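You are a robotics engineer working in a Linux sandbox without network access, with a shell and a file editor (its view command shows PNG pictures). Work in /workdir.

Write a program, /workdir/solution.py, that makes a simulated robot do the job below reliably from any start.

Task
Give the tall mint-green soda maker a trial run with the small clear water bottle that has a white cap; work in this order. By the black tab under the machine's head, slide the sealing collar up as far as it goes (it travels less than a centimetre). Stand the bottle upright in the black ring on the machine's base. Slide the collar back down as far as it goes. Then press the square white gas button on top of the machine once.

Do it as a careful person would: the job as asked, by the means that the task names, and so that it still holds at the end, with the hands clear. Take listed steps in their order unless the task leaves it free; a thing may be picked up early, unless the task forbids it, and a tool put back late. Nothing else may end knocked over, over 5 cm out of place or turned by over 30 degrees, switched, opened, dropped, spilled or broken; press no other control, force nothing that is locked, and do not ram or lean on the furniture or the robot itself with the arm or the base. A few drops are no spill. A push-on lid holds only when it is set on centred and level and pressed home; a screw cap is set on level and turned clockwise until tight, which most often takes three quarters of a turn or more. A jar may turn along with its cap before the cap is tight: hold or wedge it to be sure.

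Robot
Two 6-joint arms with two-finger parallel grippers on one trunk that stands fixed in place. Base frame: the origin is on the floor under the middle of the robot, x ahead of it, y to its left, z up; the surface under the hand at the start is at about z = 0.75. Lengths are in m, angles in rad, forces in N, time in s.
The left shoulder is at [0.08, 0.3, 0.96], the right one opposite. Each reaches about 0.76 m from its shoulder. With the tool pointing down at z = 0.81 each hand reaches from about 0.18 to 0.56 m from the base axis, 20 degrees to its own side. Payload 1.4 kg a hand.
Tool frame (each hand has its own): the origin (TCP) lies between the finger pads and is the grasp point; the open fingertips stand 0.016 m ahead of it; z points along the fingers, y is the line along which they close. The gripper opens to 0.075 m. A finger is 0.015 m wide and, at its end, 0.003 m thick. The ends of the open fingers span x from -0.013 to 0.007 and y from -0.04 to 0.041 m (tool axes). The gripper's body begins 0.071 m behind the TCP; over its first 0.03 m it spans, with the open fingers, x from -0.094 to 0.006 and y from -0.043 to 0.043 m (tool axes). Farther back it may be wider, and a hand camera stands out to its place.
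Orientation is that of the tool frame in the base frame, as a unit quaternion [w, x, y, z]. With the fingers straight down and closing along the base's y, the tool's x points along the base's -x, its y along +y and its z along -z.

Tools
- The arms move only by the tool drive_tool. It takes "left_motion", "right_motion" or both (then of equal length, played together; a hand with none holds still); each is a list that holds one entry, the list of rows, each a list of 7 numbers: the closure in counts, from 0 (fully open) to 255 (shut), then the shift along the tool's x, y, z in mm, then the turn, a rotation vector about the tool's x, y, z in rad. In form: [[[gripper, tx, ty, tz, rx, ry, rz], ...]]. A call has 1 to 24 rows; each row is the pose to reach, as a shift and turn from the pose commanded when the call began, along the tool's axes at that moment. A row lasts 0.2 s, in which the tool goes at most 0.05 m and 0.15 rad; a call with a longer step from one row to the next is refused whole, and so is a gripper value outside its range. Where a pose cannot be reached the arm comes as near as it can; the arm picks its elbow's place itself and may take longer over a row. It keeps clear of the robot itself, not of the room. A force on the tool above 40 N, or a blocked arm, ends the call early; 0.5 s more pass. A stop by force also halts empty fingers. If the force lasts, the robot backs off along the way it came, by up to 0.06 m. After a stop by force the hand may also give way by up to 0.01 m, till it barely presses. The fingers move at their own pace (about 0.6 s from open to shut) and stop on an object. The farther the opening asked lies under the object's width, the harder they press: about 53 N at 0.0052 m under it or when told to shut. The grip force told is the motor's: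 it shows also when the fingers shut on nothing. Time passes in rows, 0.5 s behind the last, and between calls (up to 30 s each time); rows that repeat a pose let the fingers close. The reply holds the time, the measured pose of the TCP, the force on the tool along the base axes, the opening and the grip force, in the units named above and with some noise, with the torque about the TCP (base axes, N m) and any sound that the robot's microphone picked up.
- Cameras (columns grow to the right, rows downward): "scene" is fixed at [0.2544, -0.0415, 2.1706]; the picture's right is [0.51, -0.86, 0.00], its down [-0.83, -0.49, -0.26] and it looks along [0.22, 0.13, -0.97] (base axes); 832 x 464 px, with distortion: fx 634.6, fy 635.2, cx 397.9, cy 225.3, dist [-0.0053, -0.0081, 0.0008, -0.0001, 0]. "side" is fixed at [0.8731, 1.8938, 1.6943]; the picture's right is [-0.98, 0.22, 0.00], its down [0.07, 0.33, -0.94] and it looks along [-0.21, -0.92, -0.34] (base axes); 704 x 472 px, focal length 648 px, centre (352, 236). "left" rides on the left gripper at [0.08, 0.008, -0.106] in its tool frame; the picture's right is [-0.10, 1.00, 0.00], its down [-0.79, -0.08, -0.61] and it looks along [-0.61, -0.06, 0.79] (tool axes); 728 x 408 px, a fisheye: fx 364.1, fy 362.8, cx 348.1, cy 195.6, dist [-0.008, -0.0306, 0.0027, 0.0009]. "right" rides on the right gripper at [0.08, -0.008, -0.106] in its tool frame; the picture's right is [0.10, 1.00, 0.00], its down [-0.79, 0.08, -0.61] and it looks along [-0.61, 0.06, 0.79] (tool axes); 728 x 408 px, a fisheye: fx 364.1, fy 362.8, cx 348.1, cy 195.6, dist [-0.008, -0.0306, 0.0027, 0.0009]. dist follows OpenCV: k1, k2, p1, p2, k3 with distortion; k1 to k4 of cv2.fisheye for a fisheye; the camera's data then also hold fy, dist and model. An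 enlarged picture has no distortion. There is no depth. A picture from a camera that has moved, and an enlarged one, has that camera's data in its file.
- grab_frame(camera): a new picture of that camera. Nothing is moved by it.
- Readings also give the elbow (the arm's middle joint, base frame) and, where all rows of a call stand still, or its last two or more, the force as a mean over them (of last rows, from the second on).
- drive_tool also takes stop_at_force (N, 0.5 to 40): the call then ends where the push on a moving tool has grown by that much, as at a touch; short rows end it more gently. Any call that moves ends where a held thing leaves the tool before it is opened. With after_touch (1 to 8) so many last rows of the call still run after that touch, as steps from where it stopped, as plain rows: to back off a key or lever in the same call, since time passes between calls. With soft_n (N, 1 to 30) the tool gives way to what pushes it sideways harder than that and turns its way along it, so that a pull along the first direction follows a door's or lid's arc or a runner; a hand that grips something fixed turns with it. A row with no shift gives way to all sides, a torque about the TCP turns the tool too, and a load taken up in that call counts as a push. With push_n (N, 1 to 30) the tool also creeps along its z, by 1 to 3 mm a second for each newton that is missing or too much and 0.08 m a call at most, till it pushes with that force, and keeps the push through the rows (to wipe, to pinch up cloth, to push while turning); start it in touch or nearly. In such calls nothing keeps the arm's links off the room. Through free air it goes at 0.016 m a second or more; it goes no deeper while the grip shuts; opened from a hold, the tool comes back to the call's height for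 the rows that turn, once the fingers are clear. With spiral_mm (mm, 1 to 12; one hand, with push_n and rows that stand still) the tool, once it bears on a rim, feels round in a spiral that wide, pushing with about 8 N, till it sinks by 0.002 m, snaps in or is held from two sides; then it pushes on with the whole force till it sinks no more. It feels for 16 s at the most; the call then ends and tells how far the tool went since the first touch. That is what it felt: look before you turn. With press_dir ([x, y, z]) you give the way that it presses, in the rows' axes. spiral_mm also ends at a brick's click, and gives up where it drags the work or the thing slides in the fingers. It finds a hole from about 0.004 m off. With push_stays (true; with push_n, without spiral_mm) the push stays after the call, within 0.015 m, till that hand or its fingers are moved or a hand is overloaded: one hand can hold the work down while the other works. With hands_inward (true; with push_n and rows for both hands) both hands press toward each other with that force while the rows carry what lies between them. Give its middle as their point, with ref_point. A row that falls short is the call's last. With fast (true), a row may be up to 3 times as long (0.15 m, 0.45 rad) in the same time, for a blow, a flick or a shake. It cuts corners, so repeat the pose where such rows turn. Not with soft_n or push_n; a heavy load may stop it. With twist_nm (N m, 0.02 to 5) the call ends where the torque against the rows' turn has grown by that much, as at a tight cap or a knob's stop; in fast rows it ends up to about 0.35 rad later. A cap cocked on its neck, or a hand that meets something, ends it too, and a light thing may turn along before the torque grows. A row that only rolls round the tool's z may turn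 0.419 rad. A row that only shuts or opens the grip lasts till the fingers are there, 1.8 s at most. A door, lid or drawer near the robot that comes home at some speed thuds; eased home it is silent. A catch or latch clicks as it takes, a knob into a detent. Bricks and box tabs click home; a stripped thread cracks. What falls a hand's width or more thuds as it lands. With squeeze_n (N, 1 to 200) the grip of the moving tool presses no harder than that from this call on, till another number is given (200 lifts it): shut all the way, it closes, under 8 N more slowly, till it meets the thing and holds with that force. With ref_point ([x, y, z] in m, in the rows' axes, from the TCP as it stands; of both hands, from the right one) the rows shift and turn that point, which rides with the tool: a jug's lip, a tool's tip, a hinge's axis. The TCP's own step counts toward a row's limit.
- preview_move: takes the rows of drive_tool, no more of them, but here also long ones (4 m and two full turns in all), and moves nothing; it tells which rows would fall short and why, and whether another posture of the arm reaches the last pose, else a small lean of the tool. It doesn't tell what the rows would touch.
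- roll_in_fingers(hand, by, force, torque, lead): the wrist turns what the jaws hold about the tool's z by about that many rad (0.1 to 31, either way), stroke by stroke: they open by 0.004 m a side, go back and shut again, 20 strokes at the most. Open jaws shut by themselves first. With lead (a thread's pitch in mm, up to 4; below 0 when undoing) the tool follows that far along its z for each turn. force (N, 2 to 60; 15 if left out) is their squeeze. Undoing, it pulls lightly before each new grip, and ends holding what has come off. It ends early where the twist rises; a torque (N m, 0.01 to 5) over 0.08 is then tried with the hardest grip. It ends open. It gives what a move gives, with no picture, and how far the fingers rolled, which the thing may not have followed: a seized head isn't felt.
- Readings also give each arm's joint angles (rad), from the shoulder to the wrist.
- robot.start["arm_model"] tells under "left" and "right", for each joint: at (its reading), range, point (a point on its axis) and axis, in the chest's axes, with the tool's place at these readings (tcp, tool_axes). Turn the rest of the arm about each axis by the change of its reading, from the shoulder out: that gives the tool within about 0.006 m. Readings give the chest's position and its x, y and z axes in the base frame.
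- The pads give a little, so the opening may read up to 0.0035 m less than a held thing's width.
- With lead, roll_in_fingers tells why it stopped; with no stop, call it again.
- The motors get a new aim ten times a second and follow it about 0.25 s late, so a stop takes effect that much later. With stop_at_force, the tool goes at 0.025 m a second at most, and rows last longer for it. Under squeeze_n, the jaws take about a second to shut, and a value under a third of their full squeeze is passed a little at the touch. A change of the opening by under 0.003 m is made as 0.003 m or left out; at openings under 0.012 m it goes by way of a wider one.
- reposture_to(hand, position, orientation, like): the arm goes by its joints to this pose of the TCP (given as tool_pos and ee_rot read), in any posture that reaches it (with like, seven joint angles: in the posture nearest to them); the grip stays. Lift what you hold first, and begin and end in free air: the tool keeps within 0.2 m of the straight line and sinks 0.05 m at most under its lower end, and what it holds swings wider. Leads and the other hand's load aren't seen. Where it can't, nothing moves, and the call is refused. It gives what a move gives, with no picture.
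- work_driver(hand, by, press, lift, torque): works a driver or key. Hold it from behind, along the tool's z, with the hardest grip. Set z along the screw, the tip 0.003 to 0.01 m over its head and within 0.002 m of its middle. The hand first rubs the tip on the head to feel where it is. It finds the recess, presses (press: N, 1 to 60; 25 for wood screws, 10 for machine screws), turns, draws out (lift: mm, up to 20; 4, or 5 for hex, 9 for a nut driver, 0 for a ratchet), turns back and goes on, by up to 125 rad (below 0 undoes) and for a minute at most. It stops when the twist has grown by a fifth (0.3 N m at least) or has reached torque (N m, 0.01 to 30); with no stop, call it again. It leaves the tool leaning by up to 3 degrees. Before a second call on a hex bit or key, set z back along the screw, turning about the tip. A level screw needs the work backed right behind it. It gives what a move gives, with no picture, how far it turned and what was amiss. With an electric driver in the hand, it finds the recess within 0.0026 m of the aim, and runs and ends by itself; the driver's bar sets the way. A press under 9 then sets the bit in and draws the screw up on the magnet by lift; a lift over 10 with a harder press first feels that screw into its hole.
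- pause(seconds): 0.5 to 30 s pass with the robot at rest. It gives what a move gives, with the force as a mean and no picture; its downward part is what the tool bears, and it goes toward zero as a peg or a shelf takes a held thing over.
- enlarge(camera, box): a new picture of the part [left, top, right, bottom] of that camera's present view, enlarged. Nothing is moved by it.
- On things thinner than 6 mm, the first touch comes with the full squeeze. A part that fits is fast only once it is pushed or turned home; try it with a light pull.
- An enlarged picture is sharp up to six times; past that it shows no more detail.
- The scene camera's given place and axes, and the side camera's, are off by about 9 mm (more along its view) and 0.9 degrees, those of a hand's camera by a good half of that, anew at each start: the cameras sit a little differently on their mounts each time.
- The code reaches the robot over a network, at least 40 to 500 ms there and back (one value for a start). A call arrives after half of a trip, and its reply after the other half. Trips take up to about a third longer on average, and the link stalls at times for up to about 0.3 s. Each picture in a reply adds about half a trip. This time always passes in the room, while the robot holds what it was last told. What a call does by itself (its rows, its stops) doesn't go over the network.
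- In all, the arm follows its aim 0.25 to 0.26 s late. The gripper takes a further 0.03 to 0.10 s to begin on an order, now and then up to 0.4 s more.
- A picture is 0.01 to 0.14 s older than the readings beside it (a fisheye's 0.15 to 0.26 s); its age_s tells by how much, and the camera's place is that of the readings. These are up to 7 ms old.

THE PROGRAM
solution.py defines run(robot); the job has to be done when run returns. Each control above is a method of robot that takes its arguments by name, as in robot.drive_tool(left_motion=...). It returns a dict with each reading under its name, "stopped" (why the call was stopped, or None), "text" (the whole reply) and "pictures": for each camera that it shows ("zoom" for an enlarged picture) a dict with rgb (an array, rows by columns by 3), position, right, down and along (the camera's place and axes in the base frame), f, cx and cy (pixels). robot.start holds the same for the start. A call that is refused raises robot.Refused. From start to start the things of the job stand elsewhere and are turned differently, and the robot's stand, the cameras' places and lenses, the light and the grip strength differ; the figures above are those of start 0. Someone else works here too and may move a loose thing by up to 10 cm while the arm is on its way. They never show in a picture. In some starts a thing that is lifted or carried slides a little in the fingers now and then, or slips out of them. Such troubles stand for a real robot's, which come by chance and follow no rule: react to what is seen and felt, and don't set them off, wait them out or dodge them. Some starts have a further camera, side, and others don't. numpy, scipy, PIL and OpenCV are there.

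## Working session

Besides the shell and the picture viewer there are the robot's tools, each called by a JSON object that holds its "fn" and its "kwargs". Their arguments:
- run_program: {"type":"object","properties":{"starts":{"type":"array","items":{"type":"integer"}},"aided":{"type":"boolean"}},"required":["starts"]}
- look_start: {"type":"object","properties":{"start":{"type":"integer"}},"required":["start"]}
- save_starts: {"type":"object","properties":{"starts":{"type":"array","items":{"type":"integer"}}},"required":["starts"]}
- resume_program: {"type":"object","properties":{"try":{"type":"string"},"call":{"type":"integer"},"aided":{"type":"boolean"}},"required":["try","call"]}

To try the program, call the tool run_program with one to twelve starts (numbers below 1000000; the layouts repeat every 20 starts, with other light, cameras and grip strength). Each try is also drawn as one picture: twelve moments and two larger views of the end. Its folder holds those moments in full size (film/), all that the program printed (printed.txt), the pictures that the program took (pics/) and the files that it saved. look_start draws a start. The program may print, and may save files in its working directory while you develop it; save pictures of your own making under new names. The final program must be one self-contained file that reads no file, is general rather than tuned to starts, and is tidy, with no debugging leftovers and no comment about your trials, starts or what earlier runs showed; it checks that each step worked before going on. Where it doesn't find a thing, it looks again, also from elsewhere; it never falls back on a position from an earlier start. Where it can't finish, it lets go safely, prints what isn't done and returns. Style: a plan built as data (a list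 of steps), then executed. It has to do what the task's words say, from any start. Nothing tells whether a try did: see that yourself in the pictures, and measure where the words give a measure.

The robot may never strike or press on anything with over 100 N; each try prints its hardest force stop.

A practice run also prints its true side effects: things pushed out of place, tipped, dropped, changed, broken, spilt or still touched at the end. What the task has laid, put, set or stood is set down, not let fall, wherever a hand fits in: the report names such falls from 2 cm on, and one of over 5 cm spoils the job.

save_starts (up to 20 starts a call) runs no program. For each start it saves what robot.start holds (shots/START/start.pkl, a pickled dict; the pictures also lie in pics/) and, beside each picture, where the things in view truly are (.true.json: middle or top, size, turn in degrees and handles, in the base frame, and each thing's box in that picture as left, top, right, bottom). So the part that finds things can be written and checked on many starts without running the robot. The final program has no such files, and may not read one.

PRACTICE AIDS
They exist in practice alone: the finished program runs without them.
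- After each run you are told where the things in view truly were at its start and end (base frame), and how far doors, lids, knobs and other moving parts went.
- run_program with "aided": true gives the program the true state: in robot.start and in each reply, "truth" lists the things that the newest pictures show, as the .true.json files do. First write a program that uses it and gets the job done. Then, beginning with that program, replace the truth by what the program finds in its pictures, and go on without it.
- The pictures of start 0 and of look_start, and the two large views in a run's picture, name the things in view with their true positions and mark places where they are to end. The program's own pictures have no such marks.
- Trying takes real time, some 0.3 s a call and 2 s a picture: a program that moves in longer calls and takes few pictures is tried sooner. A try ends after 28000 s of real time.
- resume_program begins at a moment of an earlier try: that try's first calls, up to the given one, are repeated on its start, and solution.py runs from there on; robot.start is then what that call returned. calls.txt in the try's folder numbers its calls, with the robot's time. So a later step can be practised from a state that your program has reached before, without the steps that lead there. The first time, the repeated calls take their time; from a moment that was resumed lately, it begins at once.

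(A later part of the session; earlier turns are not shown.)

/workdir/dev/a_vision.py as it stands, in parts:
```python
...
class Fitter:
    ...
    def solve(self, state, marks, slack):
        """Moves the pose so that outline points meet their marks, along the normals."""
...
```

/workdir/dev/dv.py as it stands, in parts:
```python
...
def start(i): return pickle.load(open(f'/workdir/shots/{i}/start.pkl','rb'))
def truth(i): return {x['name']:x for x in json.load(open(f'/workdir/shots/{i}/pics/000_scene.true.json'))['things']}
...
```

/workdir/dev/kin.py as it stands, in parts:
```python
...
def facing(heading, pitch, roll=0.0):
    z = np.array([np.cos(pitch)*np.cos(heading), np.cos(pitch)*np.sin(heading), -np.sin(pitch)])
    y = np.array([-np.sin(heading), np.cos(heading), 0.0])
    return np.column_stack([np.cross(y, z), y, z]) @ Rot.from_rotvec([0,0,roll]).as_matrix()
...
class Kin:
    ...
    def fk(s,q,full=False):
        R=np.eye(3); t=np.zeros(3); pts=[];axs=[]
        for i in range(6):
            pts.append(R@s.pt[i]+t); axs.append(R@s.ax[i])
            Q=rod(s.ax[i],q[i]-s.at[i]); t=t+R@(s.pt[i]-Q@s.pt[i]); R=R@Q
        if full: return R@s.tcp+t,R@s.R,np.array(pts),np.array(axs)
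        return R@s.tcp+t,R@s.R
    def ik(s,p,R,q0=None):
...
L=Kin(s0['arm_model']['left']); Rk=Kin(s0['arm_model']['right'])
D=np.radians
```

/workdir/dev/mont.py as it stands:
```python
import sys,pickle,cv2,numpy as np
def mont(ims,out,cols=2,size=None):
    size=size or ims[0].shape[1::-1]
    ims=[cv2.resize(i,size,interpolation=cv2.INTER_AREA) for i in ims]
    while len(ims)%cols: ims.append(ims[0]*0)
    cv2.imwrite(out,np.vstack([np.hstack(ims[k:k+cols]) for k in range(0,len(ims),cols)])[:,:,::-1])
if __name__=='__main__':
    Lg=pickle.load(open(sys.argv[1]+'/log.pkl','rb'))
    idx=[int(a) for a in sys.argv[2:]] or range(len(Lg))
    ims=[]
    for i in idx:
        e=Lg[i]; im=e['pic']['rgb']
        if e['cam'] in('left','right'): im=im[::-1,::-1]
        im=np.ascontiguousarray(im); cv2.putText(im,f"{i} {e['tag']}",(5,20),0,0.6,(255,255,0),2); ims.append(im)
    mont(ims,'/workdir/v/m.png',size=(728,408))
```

```bash
cd /workdir/dev; cat a_vision.py
```

```text
"""Trial run of the soda maker: collar up, bottle into the ring, collar down, gas button once.

The machine, the bottle and the fingers are found by fitting their outlines to the pictures.
The same fits tell where each hand truly is. Poses are 4 x 4 matrices in the base frame; the
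machine's own frame has its origin in the middle of the ring, x to its back and z up.
"""
from collections import namedtuple

import cv2
import numpy as np
from scipy.spatial.transform import Rotation

rad = np.radians
X, Y, Z = np.eye(3)

TABLE_Z = 0.75

# The machine, in its own frame.
BASE_THICKNESS = 0.014
BASE = ((-0.06, -0.06, -BASE_THICKNESS), (0.16, 0.06, 0.0))
RING_INNER, RING_OUTER, RING_HEIGHT = 0.0412, 0.0467, 0.003
POSTS, POST_RADIUS = ((0.08, 0.048), (0.08, -0.048)), 0.006
HEAD = ((-0.035, -0.057, 0.263), (0.078, 0.057, 0.322))
DISPLAY = ((-0.035, 0.0, 0.292), 0.0302, 0.0112)
GAS_LABEL = ((0.0805, 0.0, 0.136), 0.0148, 0.0076)
BUTTON = ((-0.015, -0.025, 0.322), (0.035, 0.025, 0.33))
TAB = ((-0.075, -0.016, 0.2355), (-0.03, 0.016, 0.2405))
GASKET_RADIUS, GASKET_Z = 0.024, 0.232
COLLAR_TRAVEL = 0.0075

# The bottle, from the middle of its foot.
BOTTLE_RADIUS, WATER_RADIUS, WATER_Z = 0.031, 0.0298, 0.115
CAP_RADIUS, CAP_Z, BOTTLE_HEIGHT = 0.016, 0.181, 0.2

# A finger's outline in the tool frame: (x, z) of its inner face, (thickness, z) of its underside.
FULL_GAP = 0.075
FINGER_FACE = ((0.004, 0.0175), (-0.008, 0.012), (-0.0234, -0.008), (-0.0374, -0.03), (-0.0437, -0.038))
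FINGER_BACK = ((0.0027, 0.014), (0.0066, -0.01), (0.0167, -0.035), (0.0249, -0.055))


# ---------------------------------------------------------------- poses

def unit(v):
    return v / np.linalg.norm(v, axis=-1, keepdims=True)


def pose_of(place=(0, 0, 0), turn=(0, 0, 0)):
    """A pose from a place and a rotation vector."""
    pose = np.eye(4)
    pose[:3, :3] = Rotation.from_rotvec(turn).as_matrix()
    pose[:3, 3] = place
    return pose


def turn_of(pose):
    return Rotation.from_matrix(pose[:3, :3]).as_rotvec()


def inverse(pose):
    return np.linalg.inv(pose)


def carry(pose, points):
    return np.asarray(points, float) @ pose[:3, :3].T + pose[:3, 3]


def about(pivot, turn, shift=(0, 0, 0)):
    """The motion that turns about a pivot and then shifts."""
    return pose_of(np.add(pivot, shift), turn) @ pose_of(np.negative(pivot))


def levelling(pose, pivot, height):
    """The least turn about the pivot, and the rise, that stand a pose upright at a height."""
    axis = np.cross(pose[:3, 2], Z)
    motion = about(pivot, axis / np.sinc(lean_of(pose) / np.pi))
    return pose_of(Z * (height - (motion @ pose)[2, 3])) @ motion


def lean_of(pose):
    return np.arccos(np.clip(pose[2, 2], -1, 1))


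def bearing(v):
    return np.arctan2(v[1], v[0])


def ahead(heading):
    return np.array([np.cos(heading), np.sin(heading), 0.0])


def facing(place, heading, pitch):
    """A tool pose whose fingers close level and point along a heading, pitched down."""
    return pose_of(place, Z * heading) @ pose_of(turn=Y * (np.pi / 2 + pitch))


# ---------------------------------------------------------------- outlines

MINT, DARK, PALE, EITHER = range(4)
Edges = namedtuple("Edges", "points along outward kind")


def join(parts):
    return Edges(*(np.concatenate(field) for field in zip(*parts)))


def only(edges, keep):
    return Edges(*(field[keep] for field in edges))


def segment(a, b, outward, kind, spacing):
    a, b = np.array(a, float), np.array(b, float)
    n = max(2, round(np.linalg.norm(b - a) / spacing))
    points = a + np.outer((np.arange(n) + 0.5) / n, b - a)
    return Edges(points, np.tile(unit(b - a), (n, 1)), np.tile(outward, (n, 1)), np.full(n, kind))


def rod_sides(a, b, radius, eye, kind, spacing, sector=()):
    """The two lines along which a round rod is seen to end, where they lie in a sector."""
    a, b = np.array(a, float), np.array(b, float)
    along = unit(b - a)
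    to_eye = eye - a - along * ((eye - a) @ along)
    sine = min(radius / np.linalg.norm(to_eye), 1.0)
    across = np.cross(along, unit(to_eye)) * np.sqrt(1 - sine ** 2)
    normals = (unit(to_eye) * sine + across, unit(to_eye) * sine - across)
    return [segment(a + radius * n, b + radius * n, n, kind, spacing)
            for n in normals if all(n @ side > 0 for side in sector)]


def box_outline(box, rounding, eye, kind, spacing, axes=(0, 1)):
    low, high = np.add(box[0], rounding), np.subtract(box[1], rounding)
    parts = []
    for axis in axes:
        u, v = np.delete(np.eye(3), axis, 0)
        for sector in ((u, v), (u, -v), (-u, v), (-u, -v)):
            a = np.where(sum(sector) > 0, high, low)
            b = np.where(np.arange(3) == axis, high, a)
            parts += rod_sides(a, b, rounding, eye, kind, spacing, sector)
    return parts


def front_panel(panel, eye, kind):
    """The border of a panel that faces the machine's front."""
    middle, u, v = np.array(panel[0]), panel[1] * Y, panel[2] * Z
    if unit(eye - middle) @ X > -0.25:
        return []
    return [segment(middle + a - b, middle + a + b, unit(a), kind, 0.004)
            for a, b in ((u, v), (-u, v), (v, u), (-v, u))]


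def rim(radius, z, eye, near, outward, kind, n):
    """The near or far half of a level circle; outward is +1, -1 (radial) or a direction."""
    angles = bearing(eye) + (0 if near else np.pi) + np.linspace(-1.35, 1.35, n)
    radial = np.column_stack([np.cos(angles), np.sin(angles), np.zeros(n)])
    outward = radial * outward if np.isscalar(outward) else np.tile(outward, (n, 1))
    return Edges(radial * radius + Z * z, np.cross(Z, radial), outward, np.full(n, kind))


def behind_box(points, eye, box, margin):
    ray = eye - points + 1e-9
    a, b = (np.subtract(box[0], margin) - points) / ray, (np.add(box[1], margin) - points) / ray
    return np.maximum(a, b).min(1) > np.maximum(np.minimum(a, b).max(1), 0)


def behind_can(points, eye, middle, radius, low, high):
    ray, start = eye - points + 1e-9, points[:, :2] - middle
    a, b = (ray[:, :2] ** 2).sum(1), (start * ray[:, :2]).sum(1)
    root = np.sqrt(np.maximum(b * b - a * ((start ** 2).sum(1) - radius ** 2), 0))
    ends = np.array([low - points[:, 2], high - points[:, 2]]) / ray[:, 2]
    enter = np.maximum(np.maximum((-b - root) / a, ends.min(0)), 0)
    return np.minimum(np.minimum((-b + root) / a, ends.max(0)), 1) > enter


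def behind_collar(points, eye):
    sweep = (TAB[0], np.add(TAB[1], Z * COLLAR_TRAVEL))
    return behind_box(points, eye, sweep, 0.002) | behind_can(points, eye, (0, 0), 0.028, GASKET_Z, 0.252)


def machine_outline(eye):
    """The edges of the machine's fixed parts that show from a place in its frame."""
    low = box_outline(BASE, 0.006, eye, MINT, 0.009)
    if unit(eye)[2] > 0.12:
        low += [rim(RING_OUTER, 0, eye, True, 1, DARK, 16), rim(RING_OUTER, RING_HEIGHT, eye, False, 1, DARK, 16),
                rim(RING_INNER, RING_HEIGHT, eye, True, -1, DARK, 16), rim(RING_INNER, 0, eye, False, -1, DARK, 16)]
    for post in POSTS:
        low += rod_sides((*post, 0.03), (*post, 0.25), POST_RADIUS, eye, MINT, 0.012)
    low = join(low + front_panel(GAS_LABEL, eye, MINT))
    hidden = behind_box(low.points, eye, HEAD, -0.002)
    for post in POSTS:
        hidden |= behind_can(low.points, eye, post, POST_RADIUS - 0.001, 0, 0.26)
    high = box_outline(HEAD, 0.015, eye, MINT, 0.008, (0, 1, 2)) + front_panel(DISPLAY, eye, PALE)
    if unit(eye - BUTTON[1])[2] > 0.25:
        high += box_outline(BUTTON, 0.001, eye, PALE, 0.005)
    edges = join([only(low, ~hidden)] + high)
    gas_cylinder = behind_can(edges.points, eye, (0.116, 0), 0.034, 0, 0.315)
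    return only(edges, ~gas_cylinder & ~behind_collar(edges.points, eye))


def collar_outline(eye):
    """The edges of the tab and of the gasket under the collar, with the collar down."""
    gasket = only(rim(GASKET_RADIUS, GASKET_Z, eye, eye[2] > GASKET_Z, -Z, DARK, 18), slice(2, -2))
    return join(box_outline(TAB, 0.002, eye, DARK, 0.003) + [gasket])


def bottle_outline(eye):
    """The edges of the bottle's body, water level and cap."""
    side = (BOTTLE_RADIUS + WATER_RADIUS) / 2
    parts = rod_sides(Z * 0.008, Z * WATER_Z, side, eye, EITHER, 0.005)
    parts += rod_sides(Z * CAP_Z, Z * BOTTLE_HEIGHT, CAP_RADIUS, eye, EITHER, 0.003)
    slope = unit(eye - Z * WATER_Z)[2]
    if slope > 0.1:
        parts += [rim(WATER_RADIUS, WATER_Z, eye, True, -Z, PALE, 14)]
    parts += [rim(WATER_RADIUS, WATER_Z, eye, slope < 0, Z, PALE, 14),
              rim(WATER_RADIUS, 0.001, eye, True, -Z, EITHER, 12)]
    cap = [rim(CAP_RADIUS, BOTTLE_HEIGHT, eye, eye[2] < BOTTLE_HEIGHT, Z, EITHER, 10),
           rim(CAP_RADIUS, CAP_Z, eye, True, -Z, EITHER, 8)]
    body = join(parts)
    under_cap = behind_can(body.points, eye, (0, 0), CAP_RADIUS - 0.001, CAP_Z - 0.008, BOTTLE_HEIGHT)
    return join([only(body, ~under_cap)] + cap)


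def finger_corners(side, gap):
    face = [(x, side * gap / 2, z) for x, z in FINGER_FACE]
    back = [(0.006, side * (gap / 2 + thickness), z) for thickness, z in FINGER_BACK]
    return face, back


def fingers_outline(_eye):
    """The edges of the open fingers as their hand's camera sees them."""
    parts = []
    for side in (1, -1):
        face, back = finger_corners(side, FULL_GAP)
        parts += [segment(a, b, -side * Y, DARK, 0.002) for a, b in zip(face, face[1:])]
        parts += [segment(a, b, side * Y, DARK, 0.002) for a, b in zip(back, back[1:])]
        parts += [segment(face[0], (0.004, back[0][1], face[0][2]), Z, DARK, 0.0006)]
    return join(parts)


# ---------------------------------------------------------------- pictures

class View:
    """A picture with its camera; maps holds each pixel's greenness and log brightness."""

    def __init__(self, picture):
        self.rgb = picture["rgb"]
        self.place = np.eye(4)
        axes = np.column_stack([picture[name] for name in ("right", "down", "along")])
        self.place[:3] = np.column_stack([Rotation.from_matrix(axes).as_matrix(), picture["position"]])
        self.focal = np.array([picture["f"], picture.get("fy", picture["f"])])
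        self.centre = np.array([picture["cx"], picture["cy"]])
        self.fisheye = picture.get("model") == "fisheye"
        self.dist = np.asarray(picture.get("dist", np.zeros(5)), float)
        smooth = cv2.GaussianBlur(self.rgb.astype(np.float32), (0, 0), 0.7)
        red, green = smooth[..., 0], smooth[..., 1]
        self.maps = np.dstack([(green - red) / (green + red + 40), np.log(smooth.mean(2) + 25)])
        self.clear = np.zeros(self.rgb.shape[:2], np.uint8)
        self.clear[3:-3, 3:-3] = 1

    @property
    def eye(self):
        return self.place[:3, 3]

    def pixels(self, points):
        seen = carry(inverse(self.place), points)
        across = np.linalg.norm(seen[..., :2], axis=-1) + 1e-12
        angle = np.minimum(np.arctan2(across, seen[..., 2]), 1.3 if self.fisheye else 0.95)
        if self.fisheye:
            radius = angle * np.polyval([*self.dist[::-1], 1], angle ** 2)
        else:
            radius = np.tan(angle) * np.polyval([*self.dist[[4, 1, 0]], 1], np.tan(angle) ** 2)
        return seen[..., :2] * (radius / across)[..., None] * self.focal + self.centre

    def block(self, corners):
        """Marks what lies behind a convex body as not to be used."""
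        corners = np.asarray(corners)
        between = ((corners[:, None] + corners) / 2).reshape(-1, 3)
        hull = cv2.convexHull(self.pixels(between).astype(np.int32))
        cv2.fillPoly(self.clear, [hull], 0)
        cv2.polylines(self.clear, [hull], True, 0, 5)

    def shows(self, pixels):
        return lookup(self.clear, pixels) > 0

    def trace(self, edges, pose):
        """The edges' pixels, and the directions there in which they face outward."""
        pixels = self.pixels(carry(pose, edges.points))
        along = self.pixels(carry(pose, edges.points + 1e-4 * edges.along)) - pixels
        normals = unit(along[:, ::-1] * (1, -1) + 1e-12)
        outward = self.pixels(carry(pose, edges.points + 1e-4 * edges.outward)) - pixels
        return pixels, normals * np.where((outward * normals).sum(1) < 0, -1, 1)[:, None]

    def slopes(self, blur):
        maps = cv2.GaussianBlur(self.maps, (0, 0), blur)
        slopes = np.dstack([cv2.Sobel(maps, -1, 1, 0), cv2.Sobel(maps, -1, 0, 1)]) * (blur * 2.5 / 8)
        return slopes * self.clear[..., None]


def lookup(image, pixels):
    grid = pixels.reshape(len(pixels), -1, 2).astype(np.float32)
    found = cv2.remap(image, grid[..., 0], grid[..., 1], cv2.INTER_LINEAR)
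    return found.reshape(pixels.shape[:-1] + image.shape[2:])


def strength(change, kind):
    """How well an outward change of (greenness, brightness) suits each kind of edge."""
    green, bright, kind = change[..., 0] / 0.05, change[..., 1] / 0.13, kind[:, None]
    return np.select([kind == MINT, kind == DARK, kind == PALE], [-green, bright, -bright], np.hypot(green, bright))


def rough_scores(slopes, pixels, normals, kind):
    """For edges placed in many ways (pixels: edge, way, 2), how well each way fits."""
    slope = lookup(slopes, pixels)
    dx, dy = normals[:, None, :1], normals[:, None, 1:]
    across, along = slope[..., :2] * dx + slope[..., 2:] * dy, slope[..., 2:] * dx - slope[..., :2] * dy
    clutter = strength(along, np.full(len(kind), EITHER))
    return np.tanh(strength(across, kind) / (1.5 + 2 * clutter)).sum(0)


def nearest_edges(view, pixels, normals, kind, reach):
    """For each outline point, the offset of the best edge within reach, and its weight."""
    steps = np.arange(-reach - 1.5, reach + 1.6, 0.5)
    line = pixels[:, None] + steps[:, None] * normals[:, None]
    sideways = normals[:, None, ::-1] * (2, -2)
    profile = sum(lookup(view.maps, line + k * sideways) for k in (-1, 0, 1)) / 3
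    response = strength(profile[:, 4:] - profile[:, :-4], kind)
    before, here, after, steps = response[:, :-2], response[:, 1:-1], response[:, 2:], steps[3:-3]
    merit = (here > before) * (here >= after) * (here > 0.5) * np.tanh(here / 2)
    best = np.arange(len(pixels)), (merit * np.exp(-0.5 * (steps / reach) ** 2)).argmax(1)
    bend = np.minimum(before[best] - 2 * here[best] + after[best], -1e-6)
    offsets = steps[best[1]] + np.clip(0.25 * (before[best] - after[best]) / bend, -0.5, 0.5)
    return offsets, merit[best]


# ---------------------------------------------------------------- fitting

Fit = namedtuple("Fit", "pose share hits merit")


class Fitter:
    """Fits an outline to views; the pose may turn about a pivot and shift, by about the spreads."""

    def __init__(self, views, outline, guess, pivot, turn, shift):
        self.views, self.outline, self.guess, self.pivot = views, outline, guess, pivot
        self.spread = np.r_[np.broadcast_to(turn, 3), np.broadcast_to(shift, 3)]

    def pose(self, state):
        change = state * self.spread
        return about(self.pivot, change[:3], change[3:]) @ self.guess

    def visible(self, view, pose):
        edges = self.outline(carry(inverse(pose), view.eye))
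        pixels, normals = view.trace(edges, pose)
        shown = view.shows(pixels)
        return only(edges, shown), pixels[shown], normals[shown]

    def solve(self, state, marks, slack):
        """Moves the pose so that outline points meet their marks, along the normals."""
        def misses(trial):
            pose = self.pose(trial)
            return np.concatenate([((view.pixels(carry(pose, points)) - pixels) * normals).sum(1)
                                   for view, points, pixels, normals, _ in marks])

        for _ in range(3):
            miss = misses(state)
            slope = np.array([misses(state + step) - miss for step in 1e-3 * np.eye(6)]) / 1e-3
            weight = np.concatenate([mark[-1] for mark in marks]) / (1 + (miss / slack) ** 2) / (1 + slack) ** 2
            state = state - np.linalg.solve((slope * weight) @ slope.T + np.eye(6), (slope * weight) @ miss + state)
        return state

    def refine(self, state, reaches=(7, 5, 3, 2.5)):
        for reach in reaches:
            marks, agree = [], []
            for view in self.views:
                edges, pixels, normals = self.visible(view, self.pose(state))
                if len(pixels):
                    offsets, weight = nearest_edges(view, pixels, normals, edges.kind, reach)
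                    marks.append((view, edges.points, pixels + offsets[:, None] * normals, normals, weight))
                    agree.extend(np.sqrt(weight) * np.exp(-0.5 * (offsets / 1.3) ** 2))
            if not marks:
                return Fit(self.guess, 0.0, 0.0, -np.inf)
            state = self.solve(state, marks, reach / 3.5)
        return Fit(self.pose(state), np.mean(agree), np.sum(agree), np.sum(agree) - 0.5 * state @ state)

    def rough_states(self, count):
        """Slides, rolls and scales the outline over the first view; gives the best few starts."""
        view, step = self.views[0], 3
        edges, pixels, normals = self.visible(view, self.guess)
        if len(pixels) < 20:
            return []
        middle = carry(self.guess, edges.points.mean(0))
        distance = np.linalg.norm(middle - view.eye)
        turn, shift = self.spread[:3].max(), self.spread[3:].max()
        span = 2 * view.focal[0] * np.hypot(turn * np.linalg.norm(middle - self.pivot), shift) / distance
        line = np.arange(-(min(span, 75) // step + 1), min(span, 75) // step + 2) * step
        shifts = np.stack(np.meshgrid(line, line), -1).reshape(-1, 2)
        slopes, centre, trials = view.slopes(step * 0.8), pixels.mean(0), []
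        for roll in np.arange(-round(turn / 0.025), round(turn / 0.025) + 1) * 0.04:
            for scale in 1 + np.arange(-round(shift / distance / 0.035), round(shift / distance / 0.035) + 1) * 0.05:
                warp = scale * pose_of(turn=Z * roll)[:2, :2]
                placed = ((pixels - centre) @ warp.T + centre)[:, None] + shifts
                scores = rough_scores(slopes, placed, normals, edges.kind)
                trials += [(scores[k], placed[:, k].copy()) for k in np.argsort(-scores)[:8]]
        chosen = []
        for _, placed in sorted(trials, key=lambda trial: -trial[0]):
            if len(chosen) < count and all(np.abs(placed - other).max() > 8 for other in chosen):
                chosen.append(placed)
        weight = np.ones(len(pixels))
        return [self.solve(np.zeros(6), [(view, edges.points, placed, normals, weight)], 5) for placed in chosen]

    def best(self):
        fits = [self.refine(state) for state in [np.zeros(6)] + self.rough_states(5)]
        return max(fits, key=lambda fit: fit.merit)


def table_spots(spacing=0.008):
    x, y = np.meshgrid(np.arange(0.28, 0.96, spacing), np.arange(-0.62, 0.5, spacing))
    return np.column_stack([x.ravel(), y.ravel(), np.full(x.size, TABLE_Z)])


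def likely_poses(view, outline, spots, yaws, count):
    """The upright poses, among spots and yaws, at which an outline fits a view best."""
    scale = view.focal[0] / np.linalg.norm(np.median(spots, 0) - view.eye) if len(spots) else 0
    slopes, cells, trials = view.slopes(max(1.2, 0.003 * scale)), np.floor(spots[:, :2] / 0.08), []
    for cell in np.unique(cells, axis=0):
        group = spots[(cells == cell).all(1)]
        for yaw in yaws:
            pose = pose_of(group.mean(0), Z * yaw)
            edges = outline(carry(inverse(pose), view.eye))
            placed = view.pixels(carry(pose, edges.points)[:, None] + group - group.mean(0))
            scores = rough_scores(slopes, placed, view.trace(edges, pose)[1], edges.kind) / len(edges.kind)
            trials += [(scores[k], group[k], yaw) for k in np.argsort(-scores)[:3]]
    chosen = []
    for _, spot, yaw in sorted(trials, key=lambda trial: -trial[0]):
        if len(chosen) < count and all(np.linalg.norm(spot - other[:3, 3]) > 0.03 for other in chosen):
            chosen.append(pose_of(spot, Z * yaw))
    return chosen


def likely_machines(view):
    """Candidate poses of the machine: where its head would stand, the picture must be mint."""
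    spots = table_spots() + Z * BASE_THICKNESS
    inside_head = [(0.02 + 0.035 * np.cos(a), 0.04 * np.sin(a), 0.292) for a in np.arange(8) * np.pi / 4]
    green = lookup(view.maps, view.pixels(spots + np.array(inside_head)[:, None]))[..., 0]
    mint = ((green > 0.08) & (green < 0.55)).mean(0) >= 0.5
    return likely_poses(view, machine_outline, spots[mint], rad(np.arange(-48, 49, 8)), 3)


def likely_bottles(view, count):
    """Candidate poses of the standing bottle: its cap and water must be pale."""
    spots = table_spots()
    pixels = view.pixels(spots + Z * np.array([WATER_Z - 0.003, BOTTLE_HEIGHT - 0.005])[:, None, None])
    green, bright = lookup(view.maps, pixels).transpose(2, 0, 1)
    pale = (np.abs(green) < 0.15) & (bright > np.median(view.maps[..., 1]) - 0.2)
    return likely_poses(view, bottle_outline, spots[pale.all(0)], [0.0], count)
```

```bash
cd /workdir/dev; cat b_arm.py; echo ------; cat x_hooks.py; echo ------; cat e3.py; echo -----; cat rv.py; echo ----; cat dv.py; echo ----; cat kin.py
```

```text
# ---------------------------------------------------------------- arms

class Arm:
    """One arm. Its true tool pose is its reading times an error that the pictures tell."""

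    def __init__(self, robot, side):
        self.robot, self.side = robot, side
        self.read(robot.start)
        self.aim = self.reading.copy()
        self.error = np.eye(4)
        self.closure = 0
        self.given_mount = inverse(self.reading) @ View(robot.start["pictures"][side]).place
        self.mount = self.given_mount
        self.mount_known = self.find_fingers(robot.start["pictures"][side])

    @property
    def pose(self):
        return self.reading @ self.error

    @property
    def place(self):
        return self.pose[:3, 3]

    def read(self, reply):
        w, x, y, z = reply[self.side + "_ee_rot"]
        self.reading = pose_of(reply[self.side + "_tool_pos"], Rotation.from_quat([x, y, z, w]).as_rotvec())
        self.force = np.array(reply[self.side + "_contact_force"])
        self.gap = reply[self.side + "_finger_gap"]
        self.reply = reply

    def find_fingers(self, picture):
        """Tells from the open fingers in a picture how the camera sits on the hand."""
        view = View(picture)
        view.place = self.given_mount
        fit = Fitter([view], fingers_outline, np.eye(4), view.eye, rad(0.4), 0.004).best()
        if fit.share > 0.55:
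            self.mount = inverse(fit.pose) @ self.given_mount
        return fit.share > 0.55

    def look(self):
        """A new picture from the hand's camera, with the hand itself blocked out."""
        picture = self.robot.grab_frame(camera=self.side)["pictures"][self.side]
        if not self.mount_known and self.gap > FULL_GAP - 0.001:
            self.mount_known = self.find_fingers(picture)
        view = View(picture)
        self.reading = view.place @ inverse(self.given_mount)
        view.place = self.pose @ self.mount
        for side in (1, -1):
            face, back = finger_corners(side, self.gap)
            root = [(x, side * (self.gap / 2 + y), -0.07) for x in (0.006, -0.09) for y in (0, 0.025)]
            view.block(carry(self.pose, face + back + root))
        view.block(carry(self.pose, [(x, y, -0.066) for x in (0.004, -0.094) for y in (-0.05, 0.05)]))
        return view

    def correct(self, motion, view):
        """Takes in that the hand, and the view from it, truly lie so much off."""
        self.error = inverse(self.reading) @ motion @ self.pose
        view.place = motion @ view.place

    def play(self, poses, **options):
        """Commands one row for each pose; tells whether they all ran."""
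        for first in range(0, len(poses), 24):
            part = poses[first:first + 24]
            steps = [inverse(self.aim) @ pose for pose in part]
            rows = [[self.closure, *(1000 * step[:3, 3]).tolist(), *turn_of(step).tolist()] for step in steps]
            self.read(self.robot.drive_tool(**{self.side + "_motion": [rows]}, **options))
            self.aim = self.reading.copy() if self.reply["stopped"] else part[-1]
            if self.reply["stopped"]:
                return False
        return True

    def steer(self, aims, step=0.03, rest=1, **options):
        """Commands a way through the aims, at so many metres a row, and rests at its end."""
        poses = [self.aim]
        for aim in aims:
            start = poses[-1]
            shift, turn = aim[:3, 3] - start[:3, 3], turn_of(aim @ inverse(start))
            rows = int(max(np.linalg.norm(shift) / step, np.linalg.norm(turn) / min(4 * step, 0.12))) + 1
            poses += [about(start[:3, 3], turn * k, shift * k) @ start for k in np.arange(1, rows + 1) / rows]
        return self.play(poses[1:] + poses[-1:] * rest, **options)

    def travel(self, *targets, **options):
        """Moves through true poses, to within the joints' friction."""
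        return self.steer([target @ inverse(self.error) for target in targets], **options)

    def shift(self, shift, **options):
        """Moves the command on by a shift."""
        return self.steer([pose_of(shift) @ self.aim], **options)

    def nudge(self, target, gain=1.0, **options):
        """Moves the command on by what the tool still lacks of a true pose."""
        turn, shift = turn_of(target @ inverse(self.pose)), target[:3, 3] - self.place
        return self.steer([about(self.aim[:3, 3], gain * turn, gain * shift) @ self.aim], **options)

    def grip(self, gap, rest=3, **options):
        self.closure = int(round(255 * (1 - gap / FULL_GAP)))
        return self.steer([], rest=rest, **options)
------


# ================================================================ development hooks
import pickle as _pk
np.set_printoptions(precision=4, suppress=True, linewidth=220)
LOG = []
def _tr(reply):
    T = {t['name']: t for t in reply.get('truth') or []}
    out = ''
    if 'soda maker sealing collar' in T: out += ' collar=%.1f' % (1000 * T['soda maker sealing collar']['now'])
    if 'soda maker gas button' in T: out += ' btn=%.1f' % (1000 * T['soda maker gas button']['now'])
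    if 'soda maker' in T: out += ' M=%s/%s/%s' % (T['soda maker']['centre'], T['soda maker']['yaw'], T['soda maker']['tilt'])
    if 'spring water bottle' in T: out += ' B=%s/%s' % (T['spring water bottle']['centre'], T['spring water bottle']['tilt'])
    return out
def status(a, tag=''):
    r = a.reply
    extra = [l for l in r['text'].split('\n') if not l.startswith(('left_', 'right_', 'chest', 'time_s', 'left joints', 'right joints'))]
    print(f"{a.side[0]} {tag} t={r['time_s']} p={a.place} lag={((a.reading-a.aim)[:3,3]*1000).round(1)} {np.degrees(turn_of(a.reading@inverse(a.aim))).round(1)} F={a.force} gap={a.gap} gf={r[a.side+'_gripper_force']}{_tr(r)}", r['stopped'] or '', extra or '')
def keep(view, tag, items=()):
    LOG.append(dict(tag=tag, rgb=view.rgb, place=view.place.copy(), focal=view.focal, centre=view.centre, fisheye=view.fisheye, dist=view.dist, clear=view.clear, items=[(o.__name__, p) for o, p in items]))
def dump(): _pk.dump(LOG, open('log.pkl', 'wb'))
------
def run(robot):
    T = {t['name']: t for t in robot.start['truth']}
    M = pose_of(T['soda maker stand']['top'])
    L = Arm(robot, 'left')
    def locate(a, tag, turn=rad(3), shift=0.008):
        v = a.look(); f = Fitter([v], machine_outline, M, a.place, turn, shift).best()
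        a.correct(M @ inverse(f.pose), v); keep(v, tag, [(machine_outline, M)])
        print('  ', tag, 'share %.2f hits %.0f' % (f.share, f.hits), 'err', a.error[:3, 3] * 1000, np.degrees(turn_of(a.error)).round(2), 'rel', carry(inverse(M), a.place))
    L.travel(M @ facing((-0.21, 0.04, 0.24), rad(-10), rad(48))); status(L); locate(L, 'far')
    L.travel(M @ facing((-0.125, 0, 0.236), 0, rad(22))); status(L); locate(L, 'near', rad(1.5), 0.004)
    tgt = M @ facing((-0.10, 0, 0.236), 0, rad(22))
    for k in range(3): L.nudge(tgt); status(L, 'nudge')
    locate(L, 'near', rad(1.5), 0.004)
    tgt = M @ facing((-0.062, 0, 0.237), 0, rad(22))
    for k in range(3): L.nudge(tgt, step=0.015); status(L, 'nudge')
    locate(L, 'at', rad(1), 0.003)
    L.grip(0.0, rest=6, squeeze_n=30); status(L, 'grip')
    for k in range(9): L.shift(Z * 0.003, rest=2); status(L, 'up')
    locate(L, 'up', rad(1), 0.003)
    L.shift(-Z * 0.008, rest=2); status(L, 'relax')
    L.grip(0.075); status(L, 'open'); locate(L, 'open', rad(1), 0.003)
    robot.pause(seconds=10); L.nudge(M @ facing((-0.062, 0, 0.243), 0, rad(22))); status(L, 'wait')
    L.grip(0.0, rest=6, squeeze_n=30); status(L, 'grip')
    for k in range(9): L.shift(-Z * 0.003, rest=2); status(L, 'down')
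    L.grip(0.075); status(L, 'open')
    L.travel(M @ facing((-0.125, 0, 0.236), 0, rad(22))); status(L); locate(L, 'near', rad(1.5), 0.004)
    L.travel(M @ facing((-0.125, 0, 0.37), 0, rad(22))); status(L); locate(L, 'high', rad(1.5), 0.004)
    L.travel(M @ facing((-0.06, 0, 0.37), rad(-15), rad(22))); status(L); locate(L, 'high', rad(1.5), 0.004)
    L.grip(0.0)
    tgt = M @ facing((-0.007, 0.004, 0.355), rad(-15), rad(22))
    for k in range(2): L.nudge(tgt, step=0.015); status(L, 'nudge')
    locate(L, 'over', rad(1), 0.003)
    for k in range(14): L.shift(-Z * 0.003, rest=2); status(L, 'press')
    locate(L, 'pressed', rad(1), 0.003)
    L.shift(Z * 0.05); status(L, 'off')
    L.travel(M @ facing((-0.15, 0, 0.37), 0, rad(30))); L.grip(0.075); locate(L, 'after', rad(1.5), 0.004)
    dump()
-----
from dv import *
import a_vision as A, glob
def views(run):
    out=[]
    for e in pickle.load(open(glob.glob(f'/workdir/runs/{run}*')[0]+'/log.pkl','rb')):
        P=e['place']; v=View(dict(rgb=e['rgb'],position=P[:3,3],right=P[:3,0],down=P[:3,1],along=P[:3,2],f=e['focal'][0],fy=e['focal'][1],cx=e['centre'][0],cy=e['centre'][1],dist=e['dist'],model='fisheye' if e['fisheye'] else None))
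        v.clear=e['clear']; v.tag=e['tag']; v.items=[(getattr(A,o),p) for o,p in e['items']]; v.extra=e.get('extra'); out.append(v)
    return out
def sheet(V,idx=None,out='/workdir/v/m.png',cols=3,size=(560,408),items=None):
    ims=[]
    for i in (idx if idx is not None else range(len(V))):
        v=V[i]; im=draw(v,v.items if items is None else items)
        if v.fisheye: im=im[::-1,::-1][:,100:660]
        im=np.ascontiguousarray(cv2.resize(im,size,interpolation=cv2.INTER_AREA)); cv2.putText(im,f"{i} {v.tag}",(5,18),0,0.55,(0,255,255),2); ims.append(im)
    mont(ims,out,cols)
if __name__=='__main__':
    V=views(sys.argv[1]); sheet(V,[int(a) for a in sys.argv[2:]] or None)
----
import sys,pickle,json,time
sys.path.insert(0,'/workdir/dev')
from a_vision import *
from mont import mont
np.set_printoptions(precision=4,suppress=True,linewidth=200)
def start(i): return pickle.load(open(f'/workdir/shots/{i}/start.pkl','rb'))
def truth(i): return {x['name']:x for x in json.load(open(f'/workdir/shots/{i}/pics/000_scene.true.json'))['things']}
def tool(r,side):
    q=list(r[side+'_ee_rot']); T=np.eye(4); T[:3,:3]=Rotation.from_quat(q[1:]+q[:1]).as_matrix(); T[:3,3]=r[side+'_tool_pos']; return T
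def draw(view,items,k=1,shade=False):
    im=view.rgb.copy()
    if shade: im[view.clear==0]=im[view.clear==0]//2+np.array([0,0,80],np.uint8)
    im=cv2.resize(im,None,fx=k,fy=k,interpolation=cv2.INTER_CUBIC)
    for outline,pose in items:
        e=outline(carry(inverse(pose),view.eye)); px,n=view.trace(e,pose); ok=view.shows(px); off,w=nearest_edges(view,px,n,e.kind,2.5)
        for u,g,o in zip(px[ok],w[ok],off[ok]): cv2.circle(im,tuple(np.round((u*k+(k-1)/2)*16).astype(int)),17,(255,255,0) if g>0 and abs(o)<1.5 else (255,0,0),-1,cv2.LINE_AA,4)
    return im
----
import numpy as np, pickle
from scipy.spatial.transform import Rotation as Rot
from scipy.optimize import least_squares
def facing(heading, pitch, roll=0.0):
    z = np.array([np.cos(pitch)*np.cos(heading), np.cos(pitch)*np.sin(heading), -np.sin(pitch)])
    y = np.array([-np.sin(heading), np.cos(heading), 0.0])
    return np.column_stack([np.cross(y, z), y, z]) @ Rot.from_rotvec([0,0,roll]).as_matrix()
def rod(a,t):
    K=np.array([[0,-a[2],a[1]],[a[2],0,-a[0]],[-a[1],a[0],0]])
    return np.eye(3)+np.sin(t)*K+(1-np.cos(t))*K@K
class Kin:
    def __init__(s, m):
        idx=[0,1,3,4,5,6]
        s.at=np.array(m['at'])[idx]; s.rng=np.array(m['range'])[idx]
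        s.pt=np.array(m['point'])[idx]+[0,0,0.96]; s.ax=np.array(m['axis'])[idx]
        s.ax/=np.linalg.norm(s.ax,axis=1)[:,None]
        s.tcp=np.array(m['tcp'])+[0,0,0.96]; s.R=np.array(m['tool_axes']).T
    def fk(s,q,full=False):
        R=np.eye(3); t=np.zeros(3); pts=[];axs=[]
        for i in range(6):
            pts.append(R@s.pt[i]+t); axs.append(R@s.ax[i])
            Q=rod(s.ax[i],q[i]-s.at[i]); t=t+R@(s.pt[i]-Q@s.pt[i]); R=R@Q
        if full: return R@s.tcp+t,R@s.R,np.array(pts),np.array(axs)
        return R@s.tcp+t,R@s.R
    def ik(s,p,R,q0=None):
        q=np.array(s.at if q0 is None else q0)
        for it in range(100):
            P,Q,pts,axs=s.fk(q,True)
            e=np.r_[p-P,0.2*Rot.from_matrix(R@Q.T).as_rotvec()]
            if np.linalg.norm(e)<1e-5: break
            J=np.vstack([np.cross(axs,P-pts).T,0.2*axs.T])
            d=np.linalg.solve(J.T@J+1e-4*np.eye(6),J.T@e)
            d*=min(1,0.3/np.abs(d).max())
            q=np.clip(q+d,s.rng[:,0],s.rng[:,1])
        return q,np.linalg.norm(e)
    def margin(s,q): return np.minimum(q-s.rng[:,0],s.rng[:,1]-q).min()
s0=pickle.load(open('/workdir/shots/0/start.pkl','rb'))
L=Kin(s0['arm_model']['left']); Rk=Kin(s0['arm_model']['right'])
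D=np.radians
```

```bash
cd /workdir/dev; python rv.py 006; python - <<'E'
from dv import *
T=truth(0)
for k,v in T.items(): print(k,v)
s=start(0)
print(s.keys()); print(s['arm_model']['left'])
E
head -20 ../runs/006_start0/calls.txt
```

```text
soda maker sealing collar {'name': 'soda maker sealing collar', 'centre': [0.586, 0.13, 1.002], 'handles': [[0.54, 0.13, 1.002]], 'moves': 'slides', 'axis': [0.0, 0.0, -1.0], 'now': 0.0075, 'shut_open': [0.0, 0.008], 'box': [386, 194, 414, 224]}
spring water bottle {'name': 'spring water bottle', 'centre': [0.606, -0.01, 0.85], 'size': [0.062, 0.062, 0.2], 'yaw': -125.0, 'tilt': 0, 'foot_top_z': [0.75, 0.95], 'box': [452, 222, 486, 264]}
soda maker stand {'name': 'soda maker stand', 'top': [0.6, 0.13, 0.764], 'size': [0.083, 0.083], 'yaw': -90.0}
soda maker gas button {'name': 'soda maker gas button', 'centre': [0.61, 0.13, 1.088], 'moves': 'slides', 'axis': [0.0, 0.0, -1.0], 'now': -0.0, 'shut_open': [0.0, 0.004], 'box': [399, 149, 437, 187]}
red napkin {'name': 'red napkin', 'centre': [0.449, 0.551, 0.75], 'corners': [[0.303, 0.703, 0.751], [0.301, 0.401, 0.751], [0.605, 0.393, 0.751], [0.607, 0.694, 0.755]], 'top_z': 0.755, 'own_corners': [[0.605, 0.393, 0.751], [0.607, 0.694, 0.755], [0.303, 0.703, 0.751], [0.301, 0.401, 0.751]], 'lies_open': 1.0, 'box': [134, 100, 299, 269]}
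soda maker {'name': 'soda maker', 'centre': [0.65, 0.13, 0.922], 'size': [0.12, 0.22, 0.344], 'yaw': -90.0, 'tilt': 0, 'foot_top_z': [0.75, 1.094], 'box': [376, 106, 468, 256]}
chewable vitamin tablet {'name': 'chewable vitamin tablet', 'centre': [0.72, 0.428, 0.757], 'size': [0.016, 0.016, 0.007], 'yaw': 90.0, 'tilt': 0, 'foot_top_z': [0.754, 0.761], 'box': [328, 112, 335, 119]}
little tablet dish {'name': 'little tablet dish', 'centre': [0.72, 0.4, 0.756], 'size': [0.1, 0.07, 0.012], 'yaw': 90.0, 'tilt': 0, 'foot_top_z': [0.75, 0.762], 'box': [317, 101, 365, 143]}
sunday pill box lid {'name': 'sunday pill box lid', 'centre': [0.713, 0.536, 0.778], 'handles': [[0.685, 0.536, 0.778]], 'moves': 'turns', 'axis': [0.0, 1.0, 0.0], 'pivot': [0.749, 0.536, 0.779], 'now': -0.0, 'shut_open': [0.0, 110.0], 'box': [278, 78, 305, 107]}
saturday pill box lid {'name': 'saturday pill box lid', 'centre': [0.713, 0.574, 0.778], 'handles': [[0.685, 0.574, 0.778]], 'moves': 'turns', 'axis': [0.0, 1.0, 0.0], 'pivot': [0.749, 0.574, 0.779], 'now': -0.0, 'shut_open': [0.0, 110.0], 'box': [264, 70, 292, 99]}
dict_keys(['stopped', 'text', 'time_s', 'left_tool_pos', 'left_ee_rot', 'left_contact_force', 'left_ft_torque', 'left_finger_gap', 'left_gripper_force', 'left_joint angles', 'left_elbow', 'right_tool_pos', 'right_ee_rot', 'right_contact_force', 'right_ft_torque', 'right_finger_gap', 'right_gripper_force', 'right_joint angles', 'right_elbow', 'chest position', 'chest axes', 'pictures', 'arm_model'])
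{'at': [-0.00279, 0.466, 0.0, 1.62892, 1.04807, 1.56469, -0.00401], 'range': [[-2.58309, 3.01942], [-1.53589, 2.05949], [0.0, 0.0], [0.03491, 3.05433], [-1.53589, 1.53589], [0.03491, 3.10669], [-2.05949, 2.05949]], 'point': [[0.06, 0.3, -0.0409], [0.08, 0.3, 0.0], [0.08, 0.3, 0.0], [0.1986, 0.3004, 0.2358], [0.4408, 0.301, 0.1652], [0.4802, 0.3012, 0.0911], [0.4406, 0.3008, 0.0559]], 'axis': [[0.0, 0.0, -1.0], [-0.0028, 1.0, 0.0], [0.0, 0.0, 0.0], [-0.0028, 1.0, 0.0], [-0.0028, 1.0, 0.0], [1.0, 0.0028, -0.0015], [0.0015, 0.006, 1.0]], 'slides': [False, False, False, False, False, False, False], 'tcp': [0.3964, 0.3001, -0.0751], 'tool_axes': [[-1.0, 0.0013, 0.0015], [0.0012, 1.0, -0.006], [-0.0015, -0.006, -1.0]]}
1 2.3 s drive_tool
2 2.4 s grab_frame
3 4.5 s drive_tool
4 4.6 s grab_frame
5 5.8 s drive_tool
6 6.9 s drive_tool
7 7.9 s drive_tool
8 8.0 s grab_frame
9 9.6 s drive_tool
10 10.7 s drive_tool
11 11.7 s drive_tool
12 11.8 s grab_frame
13 15.8 s drive_tool
14 17.1 s drive_tool
15 18.3 s drive_tool
16 19.6 s drive_tool
17 20.8 s drive_tool
18 22.0 s drive_tool
19 23.2 s drive_tool
20 24.5 s drive_tool
```

View /workdir/v/m.png

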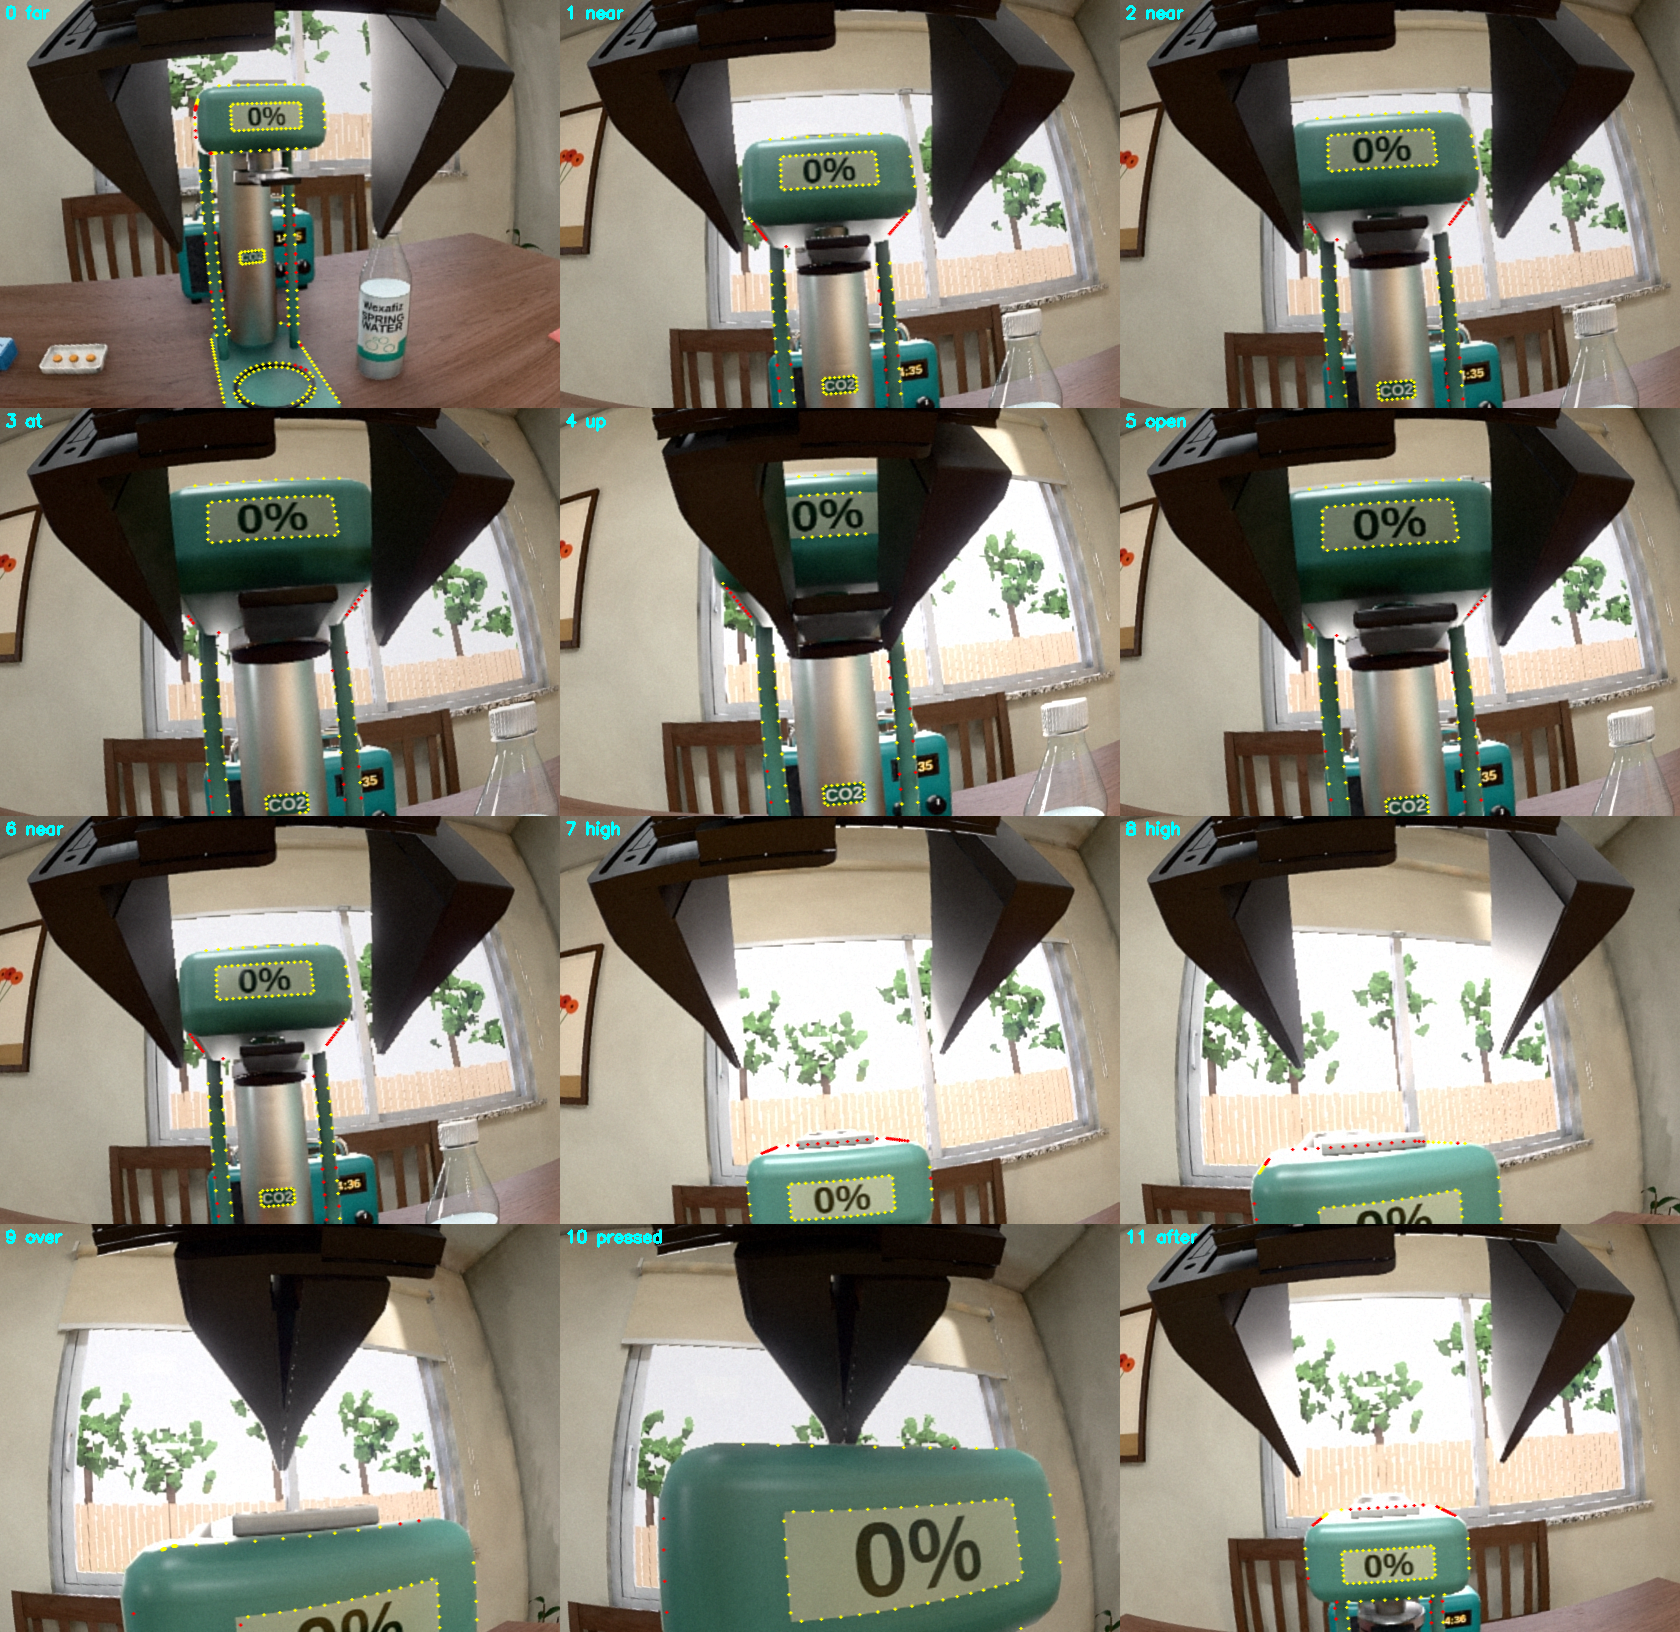

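```bash
cd /workdir/dev; python - <<'E'
from kin import *
np.set_printoptions(precision=3,suppress=True,linewidth=200)
for p,h,lag,rot,F in (([0.5362,0.131,1.003],0,[-4.5,.5,-25.1],[.5,3.3,-.1],[0,1.2,-4.8]),([0.6017,0.1335,1.1004],-15,[7.7,-3.9,21.5],[-1.2,-3.8,.3],[4.1,-2.8,3.4]),([0.5453,0.1267,1.0151],0,[6.6,-2.8,22.4],[-1.6,-3.2,.2],[1,-.9,3.4])):
    R=facing(D(h),D(22)); q,e=L.ik(np.array(p),R)
    P,Q,pts,axs=L.fk(q,True); J=np.vstack([np.cross(axs,P-pts).T,axs.T])
    dq=np.linalg.solve(J,np.r_[np.array(lag)/1000,D(rot)])
    tau=J[:3].T@F
    print('q',q,'dq',dq,'tau',tau,'K',tau/dq)
    for K in ([80,80,80,10,10,10],[80,80,80,20,10,10]):
        print(K,(J@np.diag(1/np.array(K))@J.T)[:,2]*1000, np.linalg.solve(J.T,np.array(K)*dq))
E
```

```text
q [ 0.463  0.199  1.943 -0.148  1.998  0.185] dq [-0.001  0.028  0.02   0.014 -0.01   0.017] tau [-0.571  2.288  2.176  0.987  0.075 -0.053] K [432.17   82.013 107.056  70.22   -7.349  -3.181]
[80, 80, 80, 10, 10, 10] [  3.132  -1.126   8.903 -12.67  -27.714   2.305] [ 1.113 -0.039 -6.576 -0.202 -0.992 -0.064]
[80, 80, 80, 20, 10, 10] [  1.992  -0.557   7.084  -8.41  -19.183   2.305] [ 1.173 -0.169 -6.025 -0.175 -0.715 -0.012]
q [0.31  0.345 1.376 0.235 1.615 0.018] dq [ 0.005  0.    -0.029 -0.041  0.01   0.004] tau [ 0.834 -1.191 -2.069 -1.324 -0.256  0.072] K [  169.202 -2597.272    70.984    32.531   -26.875    20.268]
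[80, 80, 80, 10, 10, 10] [  2.256  -0.679  10.604 -10.023 -31.621   0.227] [11.74  -4.995  8.82   0.978  2.915  0.357]
[80, 80, 80, 20, 10, 10] [  0.971  -0.268   8.478  -6.88  -21.802   0.227] [11.174 -4.792  7.145  0.754  2.114  0.341]
q [ 0.462  0.222  1.865 -0.093  1.997  0.185] dq [-0.    -0.014 -0.026 -0.022  0.003  0.002] tau [ 0.263 -1.6   -1.736 -0.822 -0.042  0.039] K [-6373.9     111.329    67.814    37.709   -13.575    24.206]
[80, 80, 80, 10, 10, 10] [  3.007  -1.062   9.073 -12.737 -27.884   2.302] [ 4.256 -2.402  6.158  0.27   1.663  0.431]
[80, 80, 80, 20, 10, 10] [  1.867  -0.493   7.253  -8.482 -19.348   2.302] [ 4.145 -2.196  5.314  0.228  1.232  0.351]
```

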